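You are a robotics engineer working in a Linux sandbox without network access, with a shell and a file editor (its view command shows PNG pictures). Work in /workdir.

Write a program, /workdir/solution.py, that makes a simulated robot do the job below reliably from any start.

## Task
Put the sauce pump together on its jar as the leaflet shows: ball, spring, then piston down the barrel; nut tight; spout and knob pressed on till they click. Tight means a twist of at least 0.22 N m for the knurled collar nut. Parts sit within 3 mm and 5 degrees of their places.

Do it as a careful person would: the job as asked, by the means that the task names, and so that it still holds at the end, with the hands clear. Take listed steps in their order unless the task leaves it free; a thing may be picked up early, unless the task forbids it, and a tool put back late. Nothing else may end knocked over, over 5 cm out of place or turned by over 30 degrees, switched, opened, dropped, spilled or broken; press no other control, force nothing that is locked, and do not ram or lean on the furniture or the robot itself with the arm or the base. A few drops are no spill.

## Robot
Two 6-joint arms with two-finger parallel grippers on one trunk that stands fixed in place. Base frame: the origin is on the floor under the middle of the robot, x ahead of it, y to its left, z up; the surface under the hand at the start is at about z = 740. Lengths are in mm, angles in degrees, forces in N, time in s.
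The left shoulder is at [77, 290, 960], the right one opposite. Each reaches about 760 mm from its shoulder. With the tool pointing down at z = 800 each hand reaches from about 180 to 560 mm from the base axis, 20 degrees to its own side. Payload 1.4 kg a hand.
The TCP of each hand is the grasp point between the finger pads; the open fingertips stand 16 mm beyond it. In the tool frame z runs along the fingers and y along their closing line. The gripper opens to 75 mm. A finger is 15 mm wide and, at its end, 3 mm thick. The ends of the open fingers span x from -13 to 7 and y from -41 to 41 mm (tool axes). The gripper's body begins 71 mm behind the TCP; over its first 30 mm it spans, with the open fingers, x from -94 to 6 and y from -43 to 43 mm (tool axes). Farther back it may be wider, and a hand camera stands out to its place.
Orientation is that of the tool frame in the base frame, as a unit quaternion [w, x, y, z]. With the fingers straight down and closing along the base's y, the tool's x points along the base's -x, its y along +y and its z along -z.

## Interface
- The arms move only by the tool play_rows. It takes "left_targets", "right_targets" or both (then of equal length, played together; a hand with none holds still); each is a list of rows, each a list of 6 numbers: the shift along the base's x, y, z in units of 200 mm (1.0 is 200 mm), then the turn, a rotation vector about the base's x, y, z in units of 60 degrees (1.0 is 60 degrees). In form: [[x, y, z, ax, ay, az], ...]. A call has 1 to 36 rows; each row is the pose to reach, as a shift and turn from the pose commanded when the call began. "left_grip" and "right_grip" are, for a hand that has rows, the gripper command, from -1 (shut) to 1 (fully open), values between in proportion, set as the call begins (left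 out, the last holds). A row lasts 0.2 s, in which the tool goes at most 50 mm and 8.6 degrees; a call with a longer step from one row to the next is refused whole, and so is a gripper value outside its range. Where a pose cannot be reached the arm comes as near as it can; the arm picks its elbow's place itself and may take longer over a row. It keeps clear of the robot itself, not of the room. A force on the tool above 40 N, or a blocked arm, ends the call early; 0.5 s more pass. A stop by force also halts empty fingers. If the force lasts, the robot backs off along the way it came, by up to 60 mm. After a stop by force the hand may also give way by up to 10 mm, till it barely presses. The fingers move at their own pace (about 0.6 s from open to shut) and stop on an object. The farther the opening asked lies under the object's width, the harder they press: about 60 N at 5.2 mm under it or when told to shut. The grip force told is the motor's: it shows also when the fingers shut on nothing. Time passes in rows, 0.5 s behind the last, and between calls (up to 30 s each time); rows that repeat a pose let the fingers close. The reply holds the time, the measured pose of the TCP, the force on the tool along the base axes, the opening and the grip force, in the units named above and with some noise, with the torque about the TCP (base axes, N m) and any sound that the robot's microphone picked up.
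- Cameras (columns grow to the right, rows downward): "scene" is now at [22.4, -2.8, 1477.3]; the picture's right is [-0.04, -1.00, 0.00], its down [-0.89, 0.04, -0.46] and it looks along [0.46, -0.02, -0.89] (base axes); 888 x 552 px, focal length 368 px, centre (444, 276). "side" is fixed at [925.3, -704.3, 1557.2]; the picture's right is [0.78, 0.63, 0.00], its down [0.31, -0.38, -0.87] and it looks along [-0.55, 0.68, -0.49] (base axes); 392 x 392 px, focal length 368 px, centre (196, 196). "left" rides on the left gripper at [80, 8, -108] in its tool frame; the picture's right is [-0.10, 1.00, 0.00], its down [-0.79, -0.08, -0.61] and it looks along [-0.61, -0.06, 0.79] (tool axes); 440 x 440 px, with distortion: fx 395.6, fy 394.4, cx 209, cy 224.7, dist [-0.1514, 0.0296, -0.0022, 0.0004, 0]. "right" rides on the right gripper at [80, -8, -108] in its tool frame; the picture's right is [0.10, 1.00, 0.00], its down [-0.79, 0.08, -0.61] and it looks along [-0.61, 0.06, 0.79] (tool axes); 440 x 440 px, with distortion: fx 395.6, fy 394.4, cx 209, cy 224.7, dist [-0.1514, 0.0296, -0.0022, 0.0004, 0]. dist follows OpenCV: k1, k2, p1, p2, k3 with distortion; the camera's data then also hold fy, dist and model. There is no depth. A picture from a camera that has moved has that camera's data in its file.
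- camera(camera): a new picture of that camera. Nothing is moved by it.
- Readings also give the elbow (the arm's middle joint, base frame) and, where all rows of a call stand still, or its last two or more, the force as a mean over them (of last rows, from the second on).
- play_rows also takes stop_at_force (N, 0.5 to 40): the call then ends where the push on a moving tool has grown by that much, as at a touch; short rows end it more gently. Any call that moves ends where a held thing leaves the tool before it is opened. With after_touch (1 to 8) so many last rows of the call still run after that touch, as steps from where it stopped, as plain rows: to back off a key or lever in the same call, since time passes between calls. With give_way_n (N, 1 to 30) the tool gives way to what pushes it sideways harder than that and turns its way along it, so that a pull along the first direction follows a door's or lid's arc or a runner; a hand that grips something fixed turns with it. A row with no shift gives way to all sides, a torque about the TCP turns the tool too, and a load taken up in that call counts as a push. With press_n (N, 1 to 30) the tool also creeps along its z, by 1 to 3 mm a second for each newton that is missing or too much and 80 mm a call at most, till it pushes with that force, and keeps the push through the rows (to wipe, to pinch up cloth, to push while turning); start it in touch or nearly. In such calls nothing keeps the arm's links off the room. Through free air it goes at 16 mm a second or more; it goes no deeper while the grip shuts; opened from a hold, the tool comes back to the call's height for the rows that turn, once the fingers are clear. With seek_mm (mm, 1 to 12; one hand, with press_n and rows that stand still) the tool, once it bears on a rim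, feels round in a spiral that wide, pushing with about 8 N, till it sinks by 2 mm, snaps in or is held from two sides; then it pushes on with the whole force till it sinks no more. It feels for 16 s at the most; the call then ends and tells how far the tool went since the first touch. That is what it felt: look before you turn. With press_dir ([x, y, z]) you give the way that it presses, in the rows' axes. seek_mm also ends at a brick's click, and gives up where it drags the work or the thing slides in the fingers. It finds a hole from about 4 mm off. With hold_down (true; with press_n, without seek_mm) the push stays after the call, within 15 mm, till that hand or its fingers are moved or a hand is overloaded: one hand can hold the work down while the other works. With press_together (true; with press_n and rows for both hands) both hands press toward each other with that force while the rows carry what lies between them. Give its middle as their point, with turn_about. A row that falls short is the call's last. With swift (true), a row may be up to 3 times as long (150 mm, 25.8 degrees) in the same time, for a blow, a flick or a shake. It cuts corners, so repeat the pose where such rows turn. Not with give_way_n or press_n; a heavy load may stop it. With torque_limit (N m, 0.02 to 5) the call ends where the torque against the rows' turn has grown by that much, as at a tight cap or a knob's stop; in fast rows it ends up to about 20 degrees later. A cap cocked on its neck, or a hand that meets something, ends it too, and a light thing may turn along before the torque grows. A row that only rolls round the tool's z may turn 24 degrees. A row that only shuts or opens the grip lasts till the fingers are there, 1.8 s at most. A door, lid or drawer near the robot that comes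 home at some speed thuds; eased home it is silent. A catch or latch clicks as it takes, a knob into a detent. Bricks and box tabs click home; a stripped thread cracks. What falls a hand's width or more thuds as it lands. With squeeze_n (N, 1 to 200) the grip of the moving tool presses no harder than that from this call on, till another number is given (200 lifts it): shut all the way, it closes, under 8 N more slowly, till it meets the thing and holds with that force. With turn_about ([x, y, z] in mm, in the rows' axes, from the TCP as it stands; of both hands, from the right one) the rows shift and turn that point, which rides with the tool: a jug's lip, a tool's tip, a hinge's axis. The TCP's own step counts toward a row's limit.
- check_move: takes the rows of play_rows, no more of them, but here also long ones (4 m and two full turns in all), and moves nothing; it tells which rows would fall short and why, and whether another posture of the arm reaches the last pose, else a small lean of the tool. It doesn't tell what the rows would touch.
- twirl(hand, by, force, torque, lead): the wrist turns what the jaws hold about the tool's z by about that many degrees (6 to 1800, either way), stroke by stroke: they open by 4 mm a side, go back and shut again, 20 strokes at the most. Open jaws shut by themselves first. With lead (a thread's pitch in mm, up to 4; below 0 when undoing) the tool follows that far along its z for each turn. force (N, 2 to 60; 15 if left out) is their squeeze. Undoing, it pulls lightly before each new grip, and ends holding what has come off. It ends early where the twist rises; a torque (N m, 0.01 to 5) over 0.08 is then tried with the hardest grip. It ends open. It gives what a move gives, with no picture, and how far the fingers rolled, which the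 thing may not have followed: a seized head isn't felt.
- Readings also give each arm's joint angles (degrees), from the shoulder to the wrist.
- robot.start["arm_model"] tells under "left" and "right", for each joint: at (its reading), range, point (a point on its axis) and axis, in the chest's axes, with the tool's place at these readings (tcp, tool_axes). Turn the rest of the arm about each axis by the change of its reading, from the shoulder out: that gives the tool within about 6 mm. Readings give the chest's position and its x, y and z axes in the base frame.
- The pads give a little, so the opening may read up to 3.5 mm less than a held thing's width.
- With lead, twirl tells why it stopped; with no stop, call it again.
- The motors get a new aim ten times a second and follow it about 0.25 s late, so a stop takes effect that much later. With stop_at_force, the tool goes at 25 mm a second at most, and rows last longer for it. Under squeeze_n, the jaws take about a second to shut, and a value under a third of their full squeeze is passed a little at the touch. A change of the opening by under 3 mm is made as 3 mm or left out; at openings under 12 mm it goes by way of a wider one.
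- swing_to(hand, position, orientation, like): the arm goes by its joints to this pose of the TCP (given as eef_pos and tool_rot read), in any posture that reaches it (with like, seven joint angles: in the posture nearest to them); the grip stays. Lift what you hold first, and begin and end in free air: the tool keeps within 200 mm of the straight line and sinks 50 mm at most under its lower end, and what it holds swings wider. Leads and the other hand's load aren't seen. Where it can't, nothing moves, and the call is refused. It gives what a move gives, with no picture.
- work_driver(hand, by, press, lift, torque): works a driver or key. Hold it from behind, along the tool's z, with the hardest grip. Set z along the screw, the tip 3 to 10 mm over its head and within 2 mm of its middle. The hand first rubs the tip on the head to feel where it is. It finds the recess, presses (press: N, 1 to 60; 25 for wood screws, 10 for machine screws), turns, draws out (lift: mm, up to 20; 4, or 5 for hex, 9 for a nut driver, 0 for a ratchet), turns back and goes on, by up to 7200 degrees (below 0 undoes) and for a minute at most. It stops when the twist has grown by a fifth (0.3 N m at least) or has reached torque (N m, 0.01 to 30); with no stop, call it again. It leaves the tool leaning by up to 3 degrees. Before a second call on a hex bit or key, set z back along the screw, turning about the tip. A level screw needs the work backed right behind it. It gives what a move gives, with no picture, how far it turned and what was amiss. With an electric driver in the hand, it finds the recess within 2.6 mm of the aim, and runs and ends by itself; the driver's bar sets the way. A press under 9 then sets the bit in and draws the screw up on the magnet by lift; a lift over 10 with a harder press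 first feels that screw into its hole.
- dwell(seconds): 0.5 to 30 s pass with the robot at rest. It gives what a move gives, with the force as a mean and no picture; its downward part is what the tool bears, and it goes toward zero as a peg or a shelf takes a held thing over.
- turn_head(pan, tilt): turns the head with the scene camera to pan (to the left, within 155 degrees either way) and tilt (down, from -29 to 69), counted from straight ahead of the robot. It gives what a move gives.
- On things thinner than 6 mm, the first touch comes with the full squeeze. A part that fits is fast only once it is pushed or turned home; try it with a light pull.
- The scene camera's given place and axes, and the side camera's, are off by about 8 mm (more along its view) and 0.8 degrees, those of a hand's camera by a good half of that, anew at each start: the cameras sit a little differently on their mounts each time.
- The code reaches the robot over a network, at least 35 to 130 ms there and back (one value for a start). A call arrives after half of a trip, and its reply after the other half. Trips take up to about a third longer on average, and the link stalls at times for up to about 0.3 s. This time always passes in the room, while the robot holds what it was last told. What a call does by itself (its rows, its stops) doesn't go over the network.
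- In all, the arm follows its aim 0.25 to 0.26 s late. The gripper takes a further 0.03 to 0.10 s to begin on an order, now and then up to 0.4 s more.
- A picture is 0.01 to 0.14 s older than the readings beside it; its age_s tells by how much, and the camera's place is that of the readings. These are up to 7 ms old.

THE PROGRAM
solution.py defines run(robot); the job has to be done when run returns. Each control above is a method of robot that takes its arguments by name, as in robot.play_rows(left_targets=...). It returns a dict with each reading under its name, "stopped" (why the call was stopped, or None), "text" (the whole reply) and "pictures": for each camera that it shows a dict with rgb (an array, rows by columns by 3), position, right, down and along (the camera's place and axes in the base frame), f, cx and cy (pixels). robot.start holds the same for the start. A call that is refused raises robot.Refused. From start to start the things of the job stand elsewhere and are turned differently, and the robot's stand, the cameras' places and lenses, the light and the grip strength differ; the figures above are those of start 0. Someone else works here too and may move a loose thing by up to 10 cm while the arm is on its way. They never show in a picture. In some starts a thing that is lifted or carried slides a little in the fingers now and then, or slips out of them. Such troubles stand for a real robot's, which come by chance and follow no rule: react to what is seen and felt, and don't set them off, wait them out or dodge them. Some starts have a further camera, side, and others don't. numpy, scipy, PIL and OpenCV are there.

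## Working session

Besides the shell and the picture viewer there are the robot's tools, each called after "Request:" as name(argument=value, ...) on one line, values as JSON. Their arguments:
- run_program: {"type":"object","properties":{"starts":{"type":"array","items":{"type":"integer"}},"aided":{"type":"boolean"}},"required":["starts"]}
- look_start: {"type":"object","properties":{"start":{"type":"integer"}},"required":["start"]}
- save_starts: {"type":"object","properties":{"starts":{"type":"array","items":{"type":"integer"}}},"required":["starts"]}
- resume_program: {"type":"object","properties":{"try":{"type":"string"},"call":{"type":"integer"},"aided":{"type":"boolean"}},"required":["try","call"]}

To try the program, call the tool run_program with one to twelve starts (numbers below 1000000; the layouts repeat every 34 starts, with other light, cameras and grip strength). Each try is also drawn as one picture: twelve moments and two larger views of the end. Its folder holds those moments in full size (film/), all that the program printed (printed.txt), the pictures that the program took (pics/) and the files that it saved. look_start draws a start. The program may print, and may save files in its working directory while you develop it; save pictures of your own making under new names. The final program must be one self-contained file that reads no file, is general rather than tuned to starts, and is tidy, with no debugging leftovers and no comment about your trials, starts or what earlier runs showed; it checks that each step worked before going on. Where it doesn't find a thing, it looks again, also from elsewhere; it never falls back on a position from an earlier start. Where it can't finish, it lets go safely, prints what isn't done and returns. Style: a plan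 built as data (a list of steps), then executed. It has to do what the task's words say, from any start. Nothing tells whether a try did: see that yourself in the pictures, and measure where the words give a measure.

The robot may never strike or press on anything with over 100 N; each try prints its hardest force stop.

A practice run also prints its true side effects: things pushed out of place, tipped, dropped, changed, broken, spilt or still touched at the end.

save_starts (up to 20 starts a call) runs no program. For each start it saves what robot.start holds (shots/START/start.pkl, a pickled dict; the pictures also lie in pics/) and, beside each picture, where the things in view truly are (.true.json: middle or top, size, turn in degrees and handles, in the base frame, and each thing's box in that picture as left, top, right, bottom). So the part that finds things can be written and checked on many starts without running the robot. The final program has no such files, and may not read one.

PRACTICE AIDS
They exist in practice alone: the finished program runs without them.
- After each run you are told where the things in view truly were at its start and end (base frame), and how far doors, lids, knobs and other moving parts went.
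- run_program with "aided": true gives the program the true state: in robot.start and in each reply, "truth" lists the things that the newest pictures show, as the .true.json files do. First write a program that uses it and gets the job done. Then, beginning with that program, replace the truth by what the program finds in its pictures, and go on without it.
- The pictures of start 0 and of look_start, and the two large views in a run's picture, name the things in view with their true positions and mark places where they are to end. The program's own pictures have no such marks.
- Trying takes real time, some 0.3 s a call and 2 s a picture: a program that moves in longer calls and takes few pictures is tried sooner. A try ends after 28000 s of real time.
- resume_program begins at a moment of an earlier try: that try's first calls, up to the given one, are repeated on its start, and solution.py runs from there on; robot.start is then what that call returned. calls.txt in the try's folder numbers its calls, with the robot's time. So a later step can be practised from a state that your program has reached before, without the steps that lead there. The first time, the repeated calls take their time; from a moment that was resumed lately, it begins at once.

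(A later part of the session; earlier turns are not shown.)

```bash
cd /workdir; echo "--- 124"; awk '/STEP 9/,0' runs/026_start124/log.txt | grep -vE "pic .* scene|\] load " | cut -c1-165 | sed -E 's/ +/ /g' | head -150
```

```text
--- 124
[431] #### STEP 9 press the spout on, over the label t 870.6 real 1694
[432] == spout right 2.14 lean 42.0 w 26 to piston
[436] pic 107 right spout 0.79/7
[438] pic 108 right spout 0.74/4
[441] at grasp spout [-0. 0.3 -0.1 -0. 0.1 0. ]
[442] gap 24.5 51.0
[444] pic 109 right spout 0.72/4
[444] in hand [-0.6 0.1 0.7 0.9 -0.6 0.4] 24.5
[452] pic 110 right board 0.91/1 piston 0.86/1 peg 0.87/3
[452] pic 110 right spout 0.68/1
[453] pic 111 left jar 0.86/2 lid 0.87/7 board 0.90/1 nut 0.81/2 ring 0.91/0 bush 0.81/2 piston 0.81/3
[453] pic 111 left !spout 0.82/30
[453] in hand [-0.4 0. 0.9 1. -0.6 0.5] 24.5
[453] miss [ 1.4 -2.7 22.4 -0.7 0.9 -0.9]
[459] pic 112 right board 0.91/0 nut 0.90/1 bush 0.86/3 piston 0.85/2 peg 0.87/1
[459] pic 112 right spout 0.69/1
[460] pic 113 left jar 0.87/3 lid 0.86/3 board 0.89/1 nut 0.79/2 ring 0.91/0 bush 0.80/1 piston 0.82/2
[460] pic 113 left !spout 0.79/30
[460] in hand [-0.4 -0.1 0.9 1.2 -0.5 0.6] 24.5
[460] miss [ 0.2 -0.3 -0.7 -0.3 0.3 -0.4]
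[461] entry [-0.9 0.6 9.3 -0.1 1. -0.2] [-1.7 -1.5 -1.2] drop 0.0
[462] down [-0.5 0. 0.6 0.2 -0.2 -0.2] [1.7 1.4 2.4]
[463] press 6 [ 1.2 -1.2 -1.3 -0.3 0.1 -0. ] [-0.2 0.3 6.8]
[464] press 10 [ 1.8 -1.2 -2.7 -0.5 0.3 -0.1] [-1. -0.6 9.3]
[465] press 14 [ 2.3 -2.6 -4.5 -0.6 0.6 -0.2] [ 0.8 0.7 14.6]
[466] REPLY play_rows None heard: snap
[466] press 18 [ 3.9 -3.5 -6.3 -1.1 0.9 -0.3] [-0.8 -0.8 15.6]
[467] pressed [ 0.6 -1.2 -0.8 -0.1 0.2 -0. ] [-1.5 -1.6 -0.8]
[470] pic 114 right board 0.90/2 bush 0.87/2 spout 0.78/1 piston 0.84/2 peg 0.87/1
[471] pic 115 left jar 0.87/1 lid 0.86/4 board 0.90/1 nut 0.79/1 ring 0.91/0 bush 0.82/1 spout 0.82/21 piston 0.73/1
[471] seated spout [ 0.3 0.1 -0.7 -1.1 -0.1 -1.2]
[471] TRUTH spout [484.0, 1.0, 971.0] [951.0, 991.0] yaw 15.0 tilt 0 belief [486. 2.8 972.3] 952.7 14.83 0.87
[471] #### STEP 10 press the knob on t 944.1 real 1828
[472] == knob right 3.06 lean 42.0 w 35.8 to spout
[477] pic 117 right knob 0.82/1
[479] pic 118 right knob 0.78/0
[481] at grasp knob [-0.6 -0.4 0. 0.1 -0.1 -0. ]
[482] gap 34.7 50.7
[484] pic 119 right knob 0.83/0
[484] in hand [ 0. 0. 0.2 0.1 0.1 -0. ] 34.7
[492] pic 120 right board 0.86/1 spout 0.77/3 leaflet 0.92/2
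[492] pic 120 right knob 0.83/0
[493] pic 121 left board 0.82/1 nut 0.84/3 bush 0.79/2 spout 0.72/8 piston 0.82/1
[493] pic 121 left knob 0.83/2
[493] in hand [ 0.2 0. -0. 0. 0.3 -0. ] 34.7
[493] miss [-3.8 0.8 23.6 -0.4 0.5 -0.5]
[497] pic 122 right board 0.85/0 spout 0.75/1 piston 0.84/1 leaflet 0.90/2
[497] pic 122 right knob 0.83/1
[498] pic 123 left board 0.82/1 nut 0.84/1 bush 0.79/1 !spout 0.79/29 piston 0.68/0
[498] pic 123 left knob 0.84/2
[498] in hand [ 0.2 0. -0. 0.1 0.3 -0.1] 34.7
[498] miss [ 0.6 0. -0.2 -0.1 -0. -0.1]
[499] entry [ 0.3 0.2 2.1 -0.4 0.7 155.9] [-2.3 -0.8 0.1] drop 0.0
[500] down [ -0.9 2.2 0.8 0.2 -0.4 155.9] [1.9 2.7 2.5]
[501] press 6 [ -0.2 -1.1 -1.4 0.1 0.2 156. ] [0.3 0.7 6.3]
[502] press 10 [ 0.4 -1.7 -2.6 -0.1 0.5 155.9] [-1.4 -0.5 9.1]
[503] press 14 [ 0.6 -3.4 -4.3 -0.2 1.1 156. ] [-0.1 0.6 13.6]
[504] REPLY play_rows stopped in row 7 (right hand): the arm was blocked; the commanded pose is now the measured one heard: snap | stopped in row 7 (right hand): the
[504] PRINT press the knob on: the right arm was stopped: stopped in row 7 (right hand): the arm was blocked; the commanded pose is now the measured one
[516] pic 125 right board 0.82/0 !nut 0.85/91 !bush 0.39/37 !spout 0.47/10 piston 0.77/1 leaflet 0.77/14
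[516] pic 125 right !knob 0.78/87
[517] pic 126 left !nut 0.44/46 !bush 0.40/38 !spout 0.32/19 !piston 0.39/5
[517] pic 126 left !knob 0.83/73
[517] in hand [ 0.4 -0. -0.2 0.1 0.2 -0. ] 34.7
[518] miss [-11.1 -4.5 -2.6 -4.6 5.6 0.4]
[524] pic 128 right board 0.85/1 !nut 0.81/84 !bush 0.37/42 !spout 0.44/27 piston 0.66/2 leaflet 0.85/2
[524] pic 128 right knob 0.80/3
[525] pic 129 left !nut 0.41/12 !bush 0.23/25 !spout 0.43/12 piston 0.60/6
[525] pic 129 left knob 0.85/2
[525] in hand [-0.3 0. 0.7 0.1 -1.5 -0. ] 34.7
[526] miss [-0.1 1.2 -5.5 -0.5 0.3 0. ]
[532] pic 131 right board 0.82/0 !nut 0.80/66 !bush 0.55/61 !spout 0.44/32 piston 0.69/26 leaflet 0.86/3
[532] pic 131 right knob 0.80/0
[533] pic 132 left !nut 0.21/12 !bush 0.36/51 !spout 0.39/31 !piston 0.51/23
[533] pic 132 left knob 0.85/3
[533] in hand [-0.4 0. 1. 0.1 -1.6 -0.1] 34.7
[534] miss [-1.5 -0.4 -4.5 -1.3 1.8 -0. ]
[540] pic 134 right board 0.86/0 !nut 0.80/95 !bush 0.52/75 !spout 0.44/31 !piston 0.44/10 leaflet 0.86/2
[540] pic 134 right knob 0.80/0
[541] pic 135 left !nut 0.19/15 !bush 0.26/12 !spout 0.36/24 !piston 0.46/29
[541] pic 135 left knob 0.84/3
[541] in hand [-0.5 0. 1.1 0.1 -1.6 -0.1] 34.7
[542] miss [-0.7 -1.6 -4.9 -2.1 1.1 -0.1]
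[548] pic 137 right board 0.86/2 !nut 0.80/72 !bush 0.56/59 !spout 0.42/21 piston 0.67/15 leaflet 0.86/4
[548] pic 137 right knob 0.80/0
[549] pic 138 left !nut 0.20/8 !bush 0.34/19 !spout 0.36/3 !piston 0.52/17
[549] pic 138 left knob 0.85/4
[549] in hand [-0.6 0. 1.2 0.1 -1.6 -0.1] 34.7
[551] entry [ -1.8 0.2 6.5 -1.5 1.6 156.2] [-1.6 -2.2 0.6] drop 0.0
[552] wiggle [ -2.4 1.9 5.9 -1.4 1.2 156.3] [0.8 1.7 3.8]
[553] down [ -0.5 0.6 5.9 -0.5 -0.6 156.2] [1.2 2.7 4.4]
[554] wiggle [ 0.1 0.4 5.7 -0.2 -0.7 156.2] [-2.2 -1.3 2.3]
[555] wiggle [ -0.2 0.4 5.5 -0.1 -0.5 156.3] [-2.4 -1.5 1.8]
[556] wiggle [ 0.6 2.2 2.3 -0.5 -0.8 156.3] [-0.6 1.6 3.9]
[557] press 6 [ 1.1 2.2 1.7 -0.8 -0.4 156.4] [1.5 1.4 6.1]
[558] press 10 [ 1.6 1.5 0.1 -1.1 0. 156.4] [-1.8 -1. 7.1]
[559] press 14 [ 2.5 0.4 -1.2 -1.3 0.2 156.4] [-0.2 0.4 13.6]
[560] REPLY play_rows stopped in row 7 (right hand): the arm was blocked; the commanded pose is now the measured one stopped in row 7 (right hand): the arm was block
[560] PRINT press the knob on: the right arm was stopped: stopped in row 7 (right hand): the arm was blocked; the commanded pose is now the measured one
[573] pic 141 right board 0.83/1 !nut 0.81/84 !bush 0.41/24 !spout 0.43/6 piston 0.71/10 leaflet 0.86/2
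[573] pic 141 right !knob 0.78/30
[574] pic 142 left board 0.87/1 !nut 0.30/15 !bush 0.16/32 !spout 0.33/18 !piston 0.43/5
[574] pic 142 left knob 0.81/22
[574] in hand [-0.8 0. 1.1 0.2 -6.7 -0.1] 34.7
[575] miss [-10.7 -2.1 -2.7 -2.5 -0. -0.3]
[581] pic 144 right board 0.79/1 !nut 0.84/146 !bush 0.35/10 !spout 0.36/9 !piston 0.38/10 leaflet 0.80/2
[581] pic 144 right knob 0.77/3
[582] pic 145 left board 0.91/1 !nut 0.31/37 !bush 0.35/7 !spout 0.42/16 piston 0.61/19
[582] pic 145 left knob 0.84/2
[582] in hand [-0.7 0. 1. 0.3 -7.6 -0. ] 34.7
[583] miss [-0.8 0.1 -4.3 -1. -0.1 -0.2]
[589] pic 147 right board 0.80/0 !nut 0.83/128 !bush 0.43/58 !spout 0.37/17 piston 0.63/12 leaflet 0.84/1
[589] pic 147 right knob 0.78/0
[590] pic 148 left board 0.91/1 !nut 0.32/27 !bush 0.24/17 !spout 0.45/11 piston 0.61/0
[590] pic 148 left knob 0.83/2
[590] in hand [-0.9 0. 1.2 0.3 -7.7 -0. ] 34.7
[591] miss [-0.8 1. -4.3 -1.3 0.5 -0.2]
[597] pic 150 right board 0.80/0 !nut 0.84/136 !bush 0.43/49 !spout 0.34/11 piston 0.60/19 leaflet 0.84/2
[597] pic 150 right knob 0.77/0
[598] pic 151 left board 0.91/1 !nut 0.30/19 !bush 0.23/26 !spout 0.45/11 piston 0.59/1
[598] pic 151 left knob 0.83/7
[598] in hand [-1.1 0. 1.4 0.2 -8.1 -0.1] 34.7
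[599] miss [-0.1 0.4 -4.5 -1. 0.4 -0.1]
[605] pic 153 right board 0.80/1 !nut 0.85/107 !bush 0.46/39 !spout 0.34/24 piston 0.70/8 leaflet 0.87/1
[605] pic 153 right knob 0.77/0
[606] pic 154 left board 0.90/0 !nut 0.29/9 !bush 0.19/18 !spout 0.46/7 piston 0.56/2
[606] pic 154 left knob 0.83/1
[606] in hand [-1.1 0. 1.4 0.2 -8.1 -0.1] 34.7
[608] entry [ -0.9 0.1 7.1 -0.7 0.7 155.8] [-2.6 -0.6 0.6] drop 0.0
[609] wiggle [ -0.4 0.3 6.9 -0.9 0.8 155.7] [-0.8 -0.5 2.9]
[610] wiggle [ -0.6 0.6 6.6 -1. 1. 155.8] [-3. -2.2 1.5]
[614] pic 156 right board 0.85/1 !nut 0.82/109 !bush 0.46/25 !spout 0.33/18 piston 0.70/12 leaflet 0.86/1
[614] pic 156 right knob 0.80/0
[615] pic 157 left board 0.85/1 !nut 0.25/5 !bush 0.26/16 !spout 0.48/25 !piston 0.43/21
[615] pic 157 left knob 0.85/2
[615] in hand [-0.6 -0. 0.8 0.1 -7.3 -0. ] 34.7
[616] miss [-1.3 -0.2 -3.5 -2.1 2.4 0. ]
[622] pic 159 right board 0.82/1 !nut 0.10/1 !bush 0.33/30 !spout 0.37/10 !piston 0.39/9 leaflet 0.82/1
[622] pic 159 right knob 0.80/0
[623] pic 160 left board 0.89/0 !nut 0.39/15 !bush 0.24/12 !spout 0.48/11 !piston 0.54/1
[623] pic 160 left knob 0.84/1
[623] in hand [-0.6 -0. 0.8 0. -7.2 0. ] 34.7
[624] miss [ 1.4 -0.3 -4.5 -1.1 0.9 -0.3]
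[630] pic 162 right board 0.81/0 !nut 0.85/124 !bush 0.39/21 !spout 0.37/10 piston 0.66/8 leaflet 0.84/1
[630] pic 162 right knob 0.79/0
[631] pic 163 left board 0.89/0 !nut 0.39/21 !bush 0.33/7 !spout 0.52/20 piston 0.63/1
[631] pic 163 left knob 0.83/2
[631] in hand [-0.7 -0. 1. 0.1 -7. 0. ] 34.7
[632] miss [-0.3 0.8 -4.3 -1.2 1.1 -0.3]
[638] pic 165 right board 0.83/0 !nut 0.84/131 !bush 0.47/51 !spout 0.39/14 piston 0.77/15 leaflet 0.84/2
```

View /workdir/runs/026_start124/film.png

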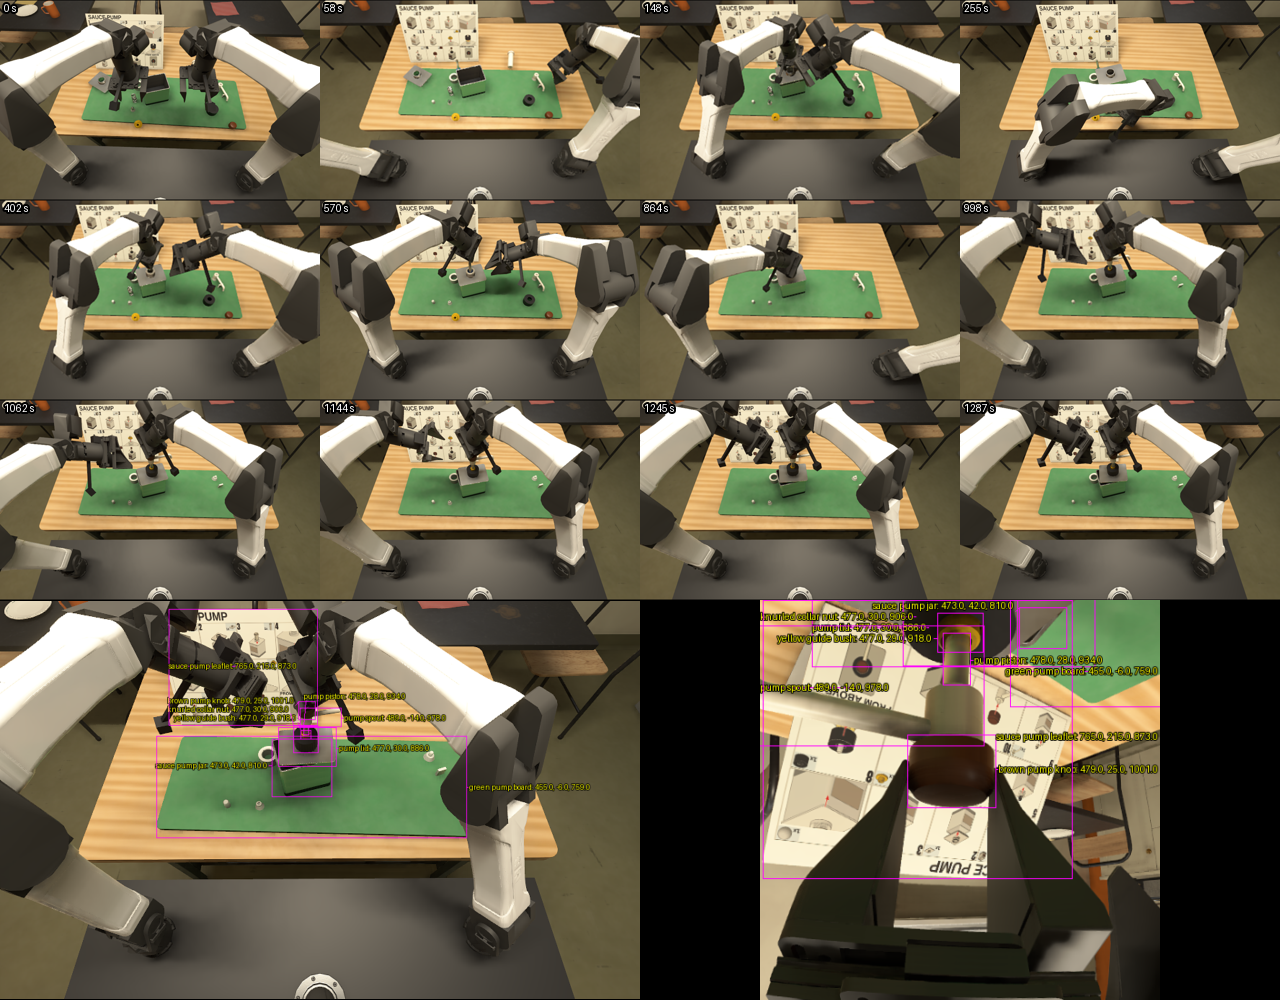

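```bash
cd /workdir && echo "--- 107"; grep -vE "\] pic " runs/026_start107/log.txt | cut -c1-260 | head -70 | awk 'NR>8' | head -56; grep -A14 CRASH runs/026_start107/log.txt | cut -c1-150 | tail -12
```

```text
--- 107
[6] find barrel 4 0.76: 0.85/0.84/1.00
[6] find spring 4 0.70: 0.71/0.99/1.00
[21] sure spout [ 388.3 -271.9  778.9] 0.39
[21] label 0.71
[24] sure nut [ 195.4 -277.   765.5] 0.01
[24] sure knob [ 276.4 -343.8  759.8] 0.0
[29] find bush 1 0.14: 0.49/0.76/1.00
[32] find bush 1 0.72: 0.85/0.96/1.00
[35] find bush 1 0.14: 0.48/0.53/1.00
[38] find piston 1 0.31: 0.65/0.47/0.46
[41] find piston 1 0.70: 0.81/0.76/0.79
[45] sure spring [480.2 207.7 781.6] 0.01
[45] find piston 2 0.36: 0.85/0.63/0.79
[48] sure ball [264.9 214.4 772. ] 0.31
[51] sure barrel [480.4 309.8 804.9] 0.02
[54] sure lid [373.5 417.5 766. ] 0.01
[57] find bush 2 0.59: 0.73/0.82/0.83
[60] find bush 1 None
[63] find bush 1 0.73: 0.84/0.96/1.00
[66] find bush 1 0.16: 0.44/0.71/1.00
[73] find bush 0 None
[77] find bush 0 None
[81] find bush 0 None
[84] find bush 0 None
[90] find bush 1 0.11: 0.47/0.67/1.00
[92] REPLY play_rows None left hand out of reach, approached as far as the arm can: row 7 (row 7: the arm would meet the robot's body; short by 3.0 mm and 1.0 degrees)
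[92] PRINT find the parts: the left arm was stopped: out of reach
[99] find bush 2 0.59: 0.72/0.81/0.82
[102] find bush 1 None
[105] find bush 1 0.73: 0.84/0.96/1.00
[108] find bush 1 None
[115] find bush 0 None
[119] find bush 0 None
[123] find bush 0 None
[126] find bush 0 None
[132] find bush 1 0.10: 0.47/0.67/1.00
[133] CHECK left hand would fall short: row 7 (row 7: the arm would meet the robot's body; short by 4.0 mm and 1.0 degrees; no clear posture reaches the last pose from here
[134] CHECK left hand would fall short: row 8, 9 (row 8: the arm would meet the robot's body; short by 23.0 mm and 1.0 degrees; no clear posture reaches the last pose from 
[135] CHECK left hand would fall short: row 7 (row 7: the arm would meet the robot's body; short by 4.0 mm and 1.0 degrees; no clear posture reaches the last pose from here
[138] find bush 2 None
[142] find bush 0 None
[145] find bush 0 None
[150] find bush 0 None
[153] find bush 0 None
[156] find bush 2 0.72: 0.85/0.94/1.00
[163] sure bush [178.2  35.4 755.9] 31.8
[167] find piston 1 0.76: 0.89/0.65/0.88
[170] find piston 1 0.38: 0.64/0.46/0.50
[171] CRASH point - self.found_from[name][1])
  File "solution.py", line 1825, in look_at
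    if self.space.travel_to_any(hand, goals):
       ~~~~~~~~~~~~~~~~~~~~~~~~^^^^^^^^^^^^^
  File "solution.py", line 1374, in travel_to_any
    self.travel(hand, goal)
    ~~~~~~~~~~~^^^^^^^^^^^^
  File "solution.py", line 1366, in travel
       ~~~~~~~~~~~~~~~~~~~~~~~~^^^^^^^^^^^^^
  File "solution.py", line 1374, in travel_to_any
    self.travel(hand, goal)
    ~~~~~~~~~~~^^^^^^^^^^^^
  File "solution.py", line 1366, in travel
    self.rig.go(hand, [leg], hold=int(leg is goal), **options)
    ~~~~~~~~~~~^^^^^^^^^^^^^^^^^^^^^^^^^^^^^^^^^^^^^^^^^^^^^^^
  File "solution.py", line 1190, in go
    self.play(hand, [*rows] + [rows[-1]] * hold, **options)
    ~~~~~~~~~^^^^^^^^^^^^^^^^^^^^^^^^^^^^^^^^^^^^^^^^^^^^^^
  File "solution.py", line 1176, in play
    reply = self.robot.play_rows(**self.rows(hand, part), **options)
```

```bash
cd /workdir && for s in 115 118 120 132 128; do echo "--- $s"; grep -E "==|PRINT|REPLY|CHECK|seated spout|seated knob|tight " runs/026_start$s/log.txt | grep -vE "STEP|snap" | sed -E 's/REPLY play_rows None//; s/ +/ /g; s/\.0 / /g; s/== //; s/lean /L/' | cut -c1-110 | tr '\n' ';'; echo; done
```

```text
--- 115
[70] lid left 0.45 L0 w 42.6 to jar;[109] barrel left 2.04 L28 w 42 to lid;[144] ball left 0.43 L0 w 15 to barrel;[173] heard: thud;[175] spring left 0.1 L10 w 23 to barrel;[219] piston left 11.55 L110 w 23.6 to None;[250] piston left 2.97 L52 w 12 to barrel;[299] bush right 2.48 L28 w 21 to barrel;[333] nut right 0.53 L20 w 55.8 to lid;[370] strokes left L35 150 height 9.4;[449] tight 0.14;[450] spout right 1.15 L20 w 26 to piston;[495] seated spout [ 0.6 -0.1 -0.2 -0.6 0.4 0. ];[496] knob left 1.78 L20 w 35.8 to spout;[540] seated knob [ 0.6 -0.3 -0.5 -0. 0.1 -131.8];[547] PRINT The pump is together.;
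--- 118
[71] lid left 0.76 L10 w 42.6 to jar;[75] PRINT lay the lid on the jar: the lid is not where it was;[87] lid left 0.76 L10 w 42.6 to jar;[134] barrel left 2.07 L28 w 42 to lid;[174] ball left 1.08 L20 w 15 to barrel;[211] heard: thud;[213] spring left 0.37 L20 w 23 to barrel;[253] piston right 7.2 L129 w 12 to None;[290] piston right 1.84 L88 w 12 to barrel;[325] bush left 2.48 L28 w 21 to barrel;[366] nut left 0.71 L28 w 55.8 to lid;[411] strokes left L42 156 height 9.14;[482] tight 0.36;[483] spout right 0.4 L0 w 26 to None;[516] spout left 2 L28 w 26 to piston;[562] seated spout [ 0.2 -0.9 0.4 1.7 0.3 -0.3];[563] knob right 1.59 L35 w 35.8 to spout;[611] seated knob [-1.7 1.2 -0.7 -0.4 -0.2 60. ];[618] PRINT The pump is together.;
--- 120
[61] lid left 1.05 L20 w 42.6 to jar;[66] PRINT lay the lid on the jar: the lid is not where it was;[76] lid left 1.05 L20 w 42.6 to jar;[128] barrel left 2.4 L35 w 42 to lid;[168] ball right 1.05 L0 w 15 to barrel;[198] heard: thud;[200] spring left 4.63 L46 w 23 to barrel;[219] REPLY play_rows stopped in row 1 (left hand): the held thing left the tool; the commanded pose is now th;[219] PRINT put the spring down the barrel: the right arm was stopped: stopped in row 1 (left hand): the held ;[240] spring left 4.12 L46 w 23 to barrel;[296] piston right 3.65 L135 w 23.6 to None;[331] piston right 1.98 L76 w 12 to barrel;[372] bush right 1.81 L20 w 21 to barrel;[410] nut right 0.35 L20 w 55.8 to lid;[447] strokes right L35 156 height 8.85;[522] tight 0.3;[523] spout right 1.5 L28 w 26 to piston;[559] seated spout [-0. 0.7 1.9 -2. -0.5 1.2];[560] knob right 1.95 L20 w 35.8 to spout;[600] seated knob [ -0.5 -0.8 -1.5 0.9 -0.6 -119.7];[606] PRINT The pump is together.;
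--- 132
[53] lid left 0.46 L10 w 42.6 to jar;[57] PRINT lay the lid on the jar: the lid is not where it was;[67] lid left 0.5 L10 w 42.6 to jar;[105] barrel left 1.54 L20 w 42 to lid;[143] ball left 1.12 L0 w 15 to barrel;[183] heard: thud;[185] spring left 1.05 L28 w 23 to barrel;[194] PRINT put the spring down the barrel: the spring is not where it was;[206] spring left 1.05 L28 w 23 to barrel;[218] PRINT put the spring down the barrel: the fingers did not close on the spring;[263] spring left 3.5 L88 w 23 to barrel;[321] piston right 6.8 L135 w 23.6 to None;[358] piston right 1.51 L88 w 12 to barrel;[406] bush left 2.86 L28 w 21 to barrel;[426] PRINT slide the bush down the rod: the fingers did not close on the bush;[441] bush left 2.91 L28 w 21 to barrel;[488] nut right 1.47 L42 w 55.8 to lid;[545] strokes left L28 156 height 9.3;[621] tight -0.26;[622] spout right 0.92 L20 w 26 to None;[651] spout left 1.18 L28 w 26 to piston;[739] seated spout [-1.1 -0.1 0.6 2.4 1.1 2.1];[740] knob left 2.22 L35 w 35.8 to spout;[796] seated knob [ -0.8 -0. -0.6 -0.4 -1.3 -35.7];[801] PRINT The pump is together.;
--- 128
[47] lid left 0.43 L0 w 42.6 to jar;[83] barrel left 1.81 L117 w 32 to None;[117] barrel right 3.9 L88 w 42 to lid;[154] ball left 0.39 L0 w 15 to barrel;[189] heard: thud;[191] spring left 0.18 L0 w 23 to barrel;[232] piston left 0.11 L10 w 12 to barrel;[268] bush right 2.49 L28 w 21 to barrel;[305] nut left 0.39 L20 w 55.8 to lid;[342] strokes left L28 150 height 9.14;[413] tight 0.36;[414] spout right 1.04 L28 w 26 to piston;[452] seated spout [-2.2 0.3 -0.7 -0.9 1.1 -1.7];[453] knob left 2.33 L35 w 35.8 to spout;[506] seated knob [ -0.5 -0.1 -1.2 0.2 0.2 131.9];[512] PRINT The pump is together.;
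```

```bash
cd /workdir && wc -l src/*.py dev/*.py && cat build.sh
```

```text
   214 src/a_math.py
   207 src/b_shapes.py
    60 src/c_parts.py
   120 src/c_robot.py
   322 src/d_vision.py
   178 src/e_belief.py
   144 src/f_rig.py
   155 src/g_space.py
   161 src/h_eyes.py
   215 src/h_find.py
   240 src/h_scout.py
   349 src/i_grasp.py
   341 src/j_hands.py
   148 src/k_job.py
    86 dev/base.py
   152 dev/bundle.py
    33 dev/camshape.py
    14 dev/classes.py
    19 dev/collect.py
    19 dev/colstat.py
     3 dev/e1.py
    24 dev/e2.py
    23 dev/e3.py
     9 dev/ed.py
    51 dev/ekf1.py
    26 dev/findtest.py
    79 dev/fingerfit.py
    84 dev/hooks.py
    16 dev/label.py
    27 dev/lib.py
    15 dev/p1.py
    26 dev/p2.py
    20 dev/p3.py
    37 dev/p4.py
    18 dev/p5.py
    15 dev/p6.py
    23 dev/p7.py
    29 dev/plan.py
    10 dev/prof.py
    15 dev/replay.py
     5 dev/scenedet.py
    38 dev/sfm.py
    43 dev/sfm2.py
    37 dev/sfm3.py
    16 dev/show.py
    58 dev/smoke.py
    17 dev/stats.py
     8 dev/surv.py
    20 dev/why.py
    30 dev/why2.py
    12 dev/world.py
    30 dev/x1.py
  4041 total
#!/bin/bash
# usage: build.sh [extra dev files]
cd /workdir; cat src/*.py "$@" > solution.py
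```

```bash
cd /workdir && cat src/k_job.py
```

```text
# ---------------------------------------------------------------- the job

ATTEMPTS = 7


@dataclass(frozen=True)
class Step:
    text: str
    action: object
    part: str = None
    seat: Seat = None


class Job(Hands):
    """The actions that the plan's steps name. Each may be called again after it has failed."""

    def __init__(self, robot):
        super().__init__(robot)
        self.fitted = {}

    def find_parts(self, step):
        if "jar" in self.eyes.sure and abs(self.scout.label) > 0.1:
            self.scout.review(PARTS)
        else:
            self.scout.survey()

    def fetch(self, name, seat):
        """Gets a part into a hand that can put it into its seat, setting it down between if need be."""
        for _ in range(5):
            stop = seat
            self.scout.review([part for part in PARTS if part not in self.fitted and not self.held])
            if self.held is None:
                grasp, stop = self.planner.next_move(name, seat)
                note("==", name, grasp.hand, grasp.cost, "lean", angle_between(grasp.T[:3, 2], -UP), "w", grasp.hold.width, "to", stop.holder)
                X = inverse(self.planner.seat_pose(seat)) @ self.belief.where(name)
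                inside = norm(X[:2, 3]) < 20 and X[2, 3] > -10
                self.pick(name, grasp, max(APPROACH[-1], inside * (seat.mouth + 14 - X[2, 3])))
            stop = self.planner.next_stop(name, self.grasp, seat, stop)
            if stop is seat:
                for part in self.fitted:
                    self.belief.loosen(part, spread_of(0.25, 0.05, 0.3, 0.2))
                return Fitting(self, seat)
            self.put_aside(stop)
        raise Failed(f"the {name} cannot be taken in a way that suits its place")

    def put_aside(self, stop):
        fitting = Fitting(self, stop)
        fitting.set_down()
        fitting.release()
        self.scout.recheck(fitting.name, fitting.hand)

    def put_in(self, step):
        fitting = self.fetch(step.part, step.seat)
        fitting.insert()
        fitting.release()
        if step.part in HIDDEN:
            self.scout.lose(step.part)
        else:
            fitting.verify()
        self.fitted[step.part] = step.seat

    def press_on(self, step):
        fitting = self.fetch(step.part, step.seat)
        heard_before = len(self.rig.sounds)
        fitting.insert(spare=4.5)
        if not fitting.press_till_click(heard_before):
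            raise Failed(f"the {step.part} did not click")
        fitting.release()
        self.fitted[step.part] = step.seat
        try:
            fitting.verify()
        except Failed as why:
            print(f"the {step.part} has clicked, though {why}")
            self.eyes.sure.add(step.part)

    def screw_tight(self, step):
        screwing = Screwing(self, step.part, step.seat)
        screwing.approach()
        for _ in range(int(1700 / screwing.span) + 2):
            if screwing.stroke() > TIGHT:
                break
        else:
            raise Failed(f"the {step.part} did not come tight")
        self.rig.rise(screwing.hand, 24)
        note("tight", screwing.height())
        if screwing.height() > 2.5:
            raise Failed(f"the {step.part} has jammed before its end")
        self.fitted[step.part] = step.seat

    def clear_hands(self, step):
        for hand in BASES:
            self.space.park(hand)

    def give_up(self):
        """Puts down what is held, if that can be done, and takes the hands away."""
        for action in (self.free_hands, self.put_down_anywhere, lambda: self.clear_hands(None)):
            try:
                action()
            except Failed as why:
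                print(f"while stopping: {why}")

    def put_down_anywhere(self):
        if self.held:
            self.put_aside(self.planner.next_stop(self.held, self.grasp, None, None))


def seat(holder, z, mouth=0.0, **details):
    return Seat(holder, pose(p=z * UP), mouth, **details)


PLAN = [
    Step("find the parts", Job.find_parts),
    Step("lay the lid on the jar", Job.put_in, "lid", seat("jar", 112, 8, spins=(0, 180))),
    Step("hang the barrel in the lid", Job.put_in, "barrel", seat("lid", -68, 100)),
    Step("put the ball down the barrel", Job.put_in, "ball", seat("barrel", 3.5, 106.5, least_drop=104)),
    Step("put the spring down the barrel", Job.put_in, "spring", seat("barrel", 24, 86, least_drop=44)),
    Step("put the piston down the barrel", Job.put_in, "piston", seat("barrel", 88, 22)),
    Step("slide the bush down the rod", Job.put_in, "bush", seat("barrel", 103.8, 71, guide="piston")),
    Step("set the nut on the lid's neck", Job.put_in, "nut", seat("lid", 29.5, 77.5, guide="piston")),
    Step("screw the nut tight", Job.screw_tight, "nut", seat("lid", 20.5)),
    Step("press the spout on, over the label", Job.press_on, "spout",
         seat("piston", 70, 17, spins=(0,), facing="jar")),
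    Step("press the knob on", Job.press_on, "knob", seat("spout", 30, 9)),
    Step("take the hands away", Job.clear_hands),
]


def carry_out(job, step):
    """Tries a step until it works; tells whether it did."""
    for attempt in range(ATTEMPTS):
        try:
            if attempt:
                job.free_hands()
            step.action(job, step)
            return True
        except Failed as why:
            print(f"{step.text}: {why}")
    return False


def run(robot):
    job = Job(robot)
    for number, step in enumerate(PLAN):
        if not carry_out(job, step):
            job.give_up()
            print("not done: " + "; ".join(left.text for left in PLAN[number:]))
            return
    print("The pump is together.")
```

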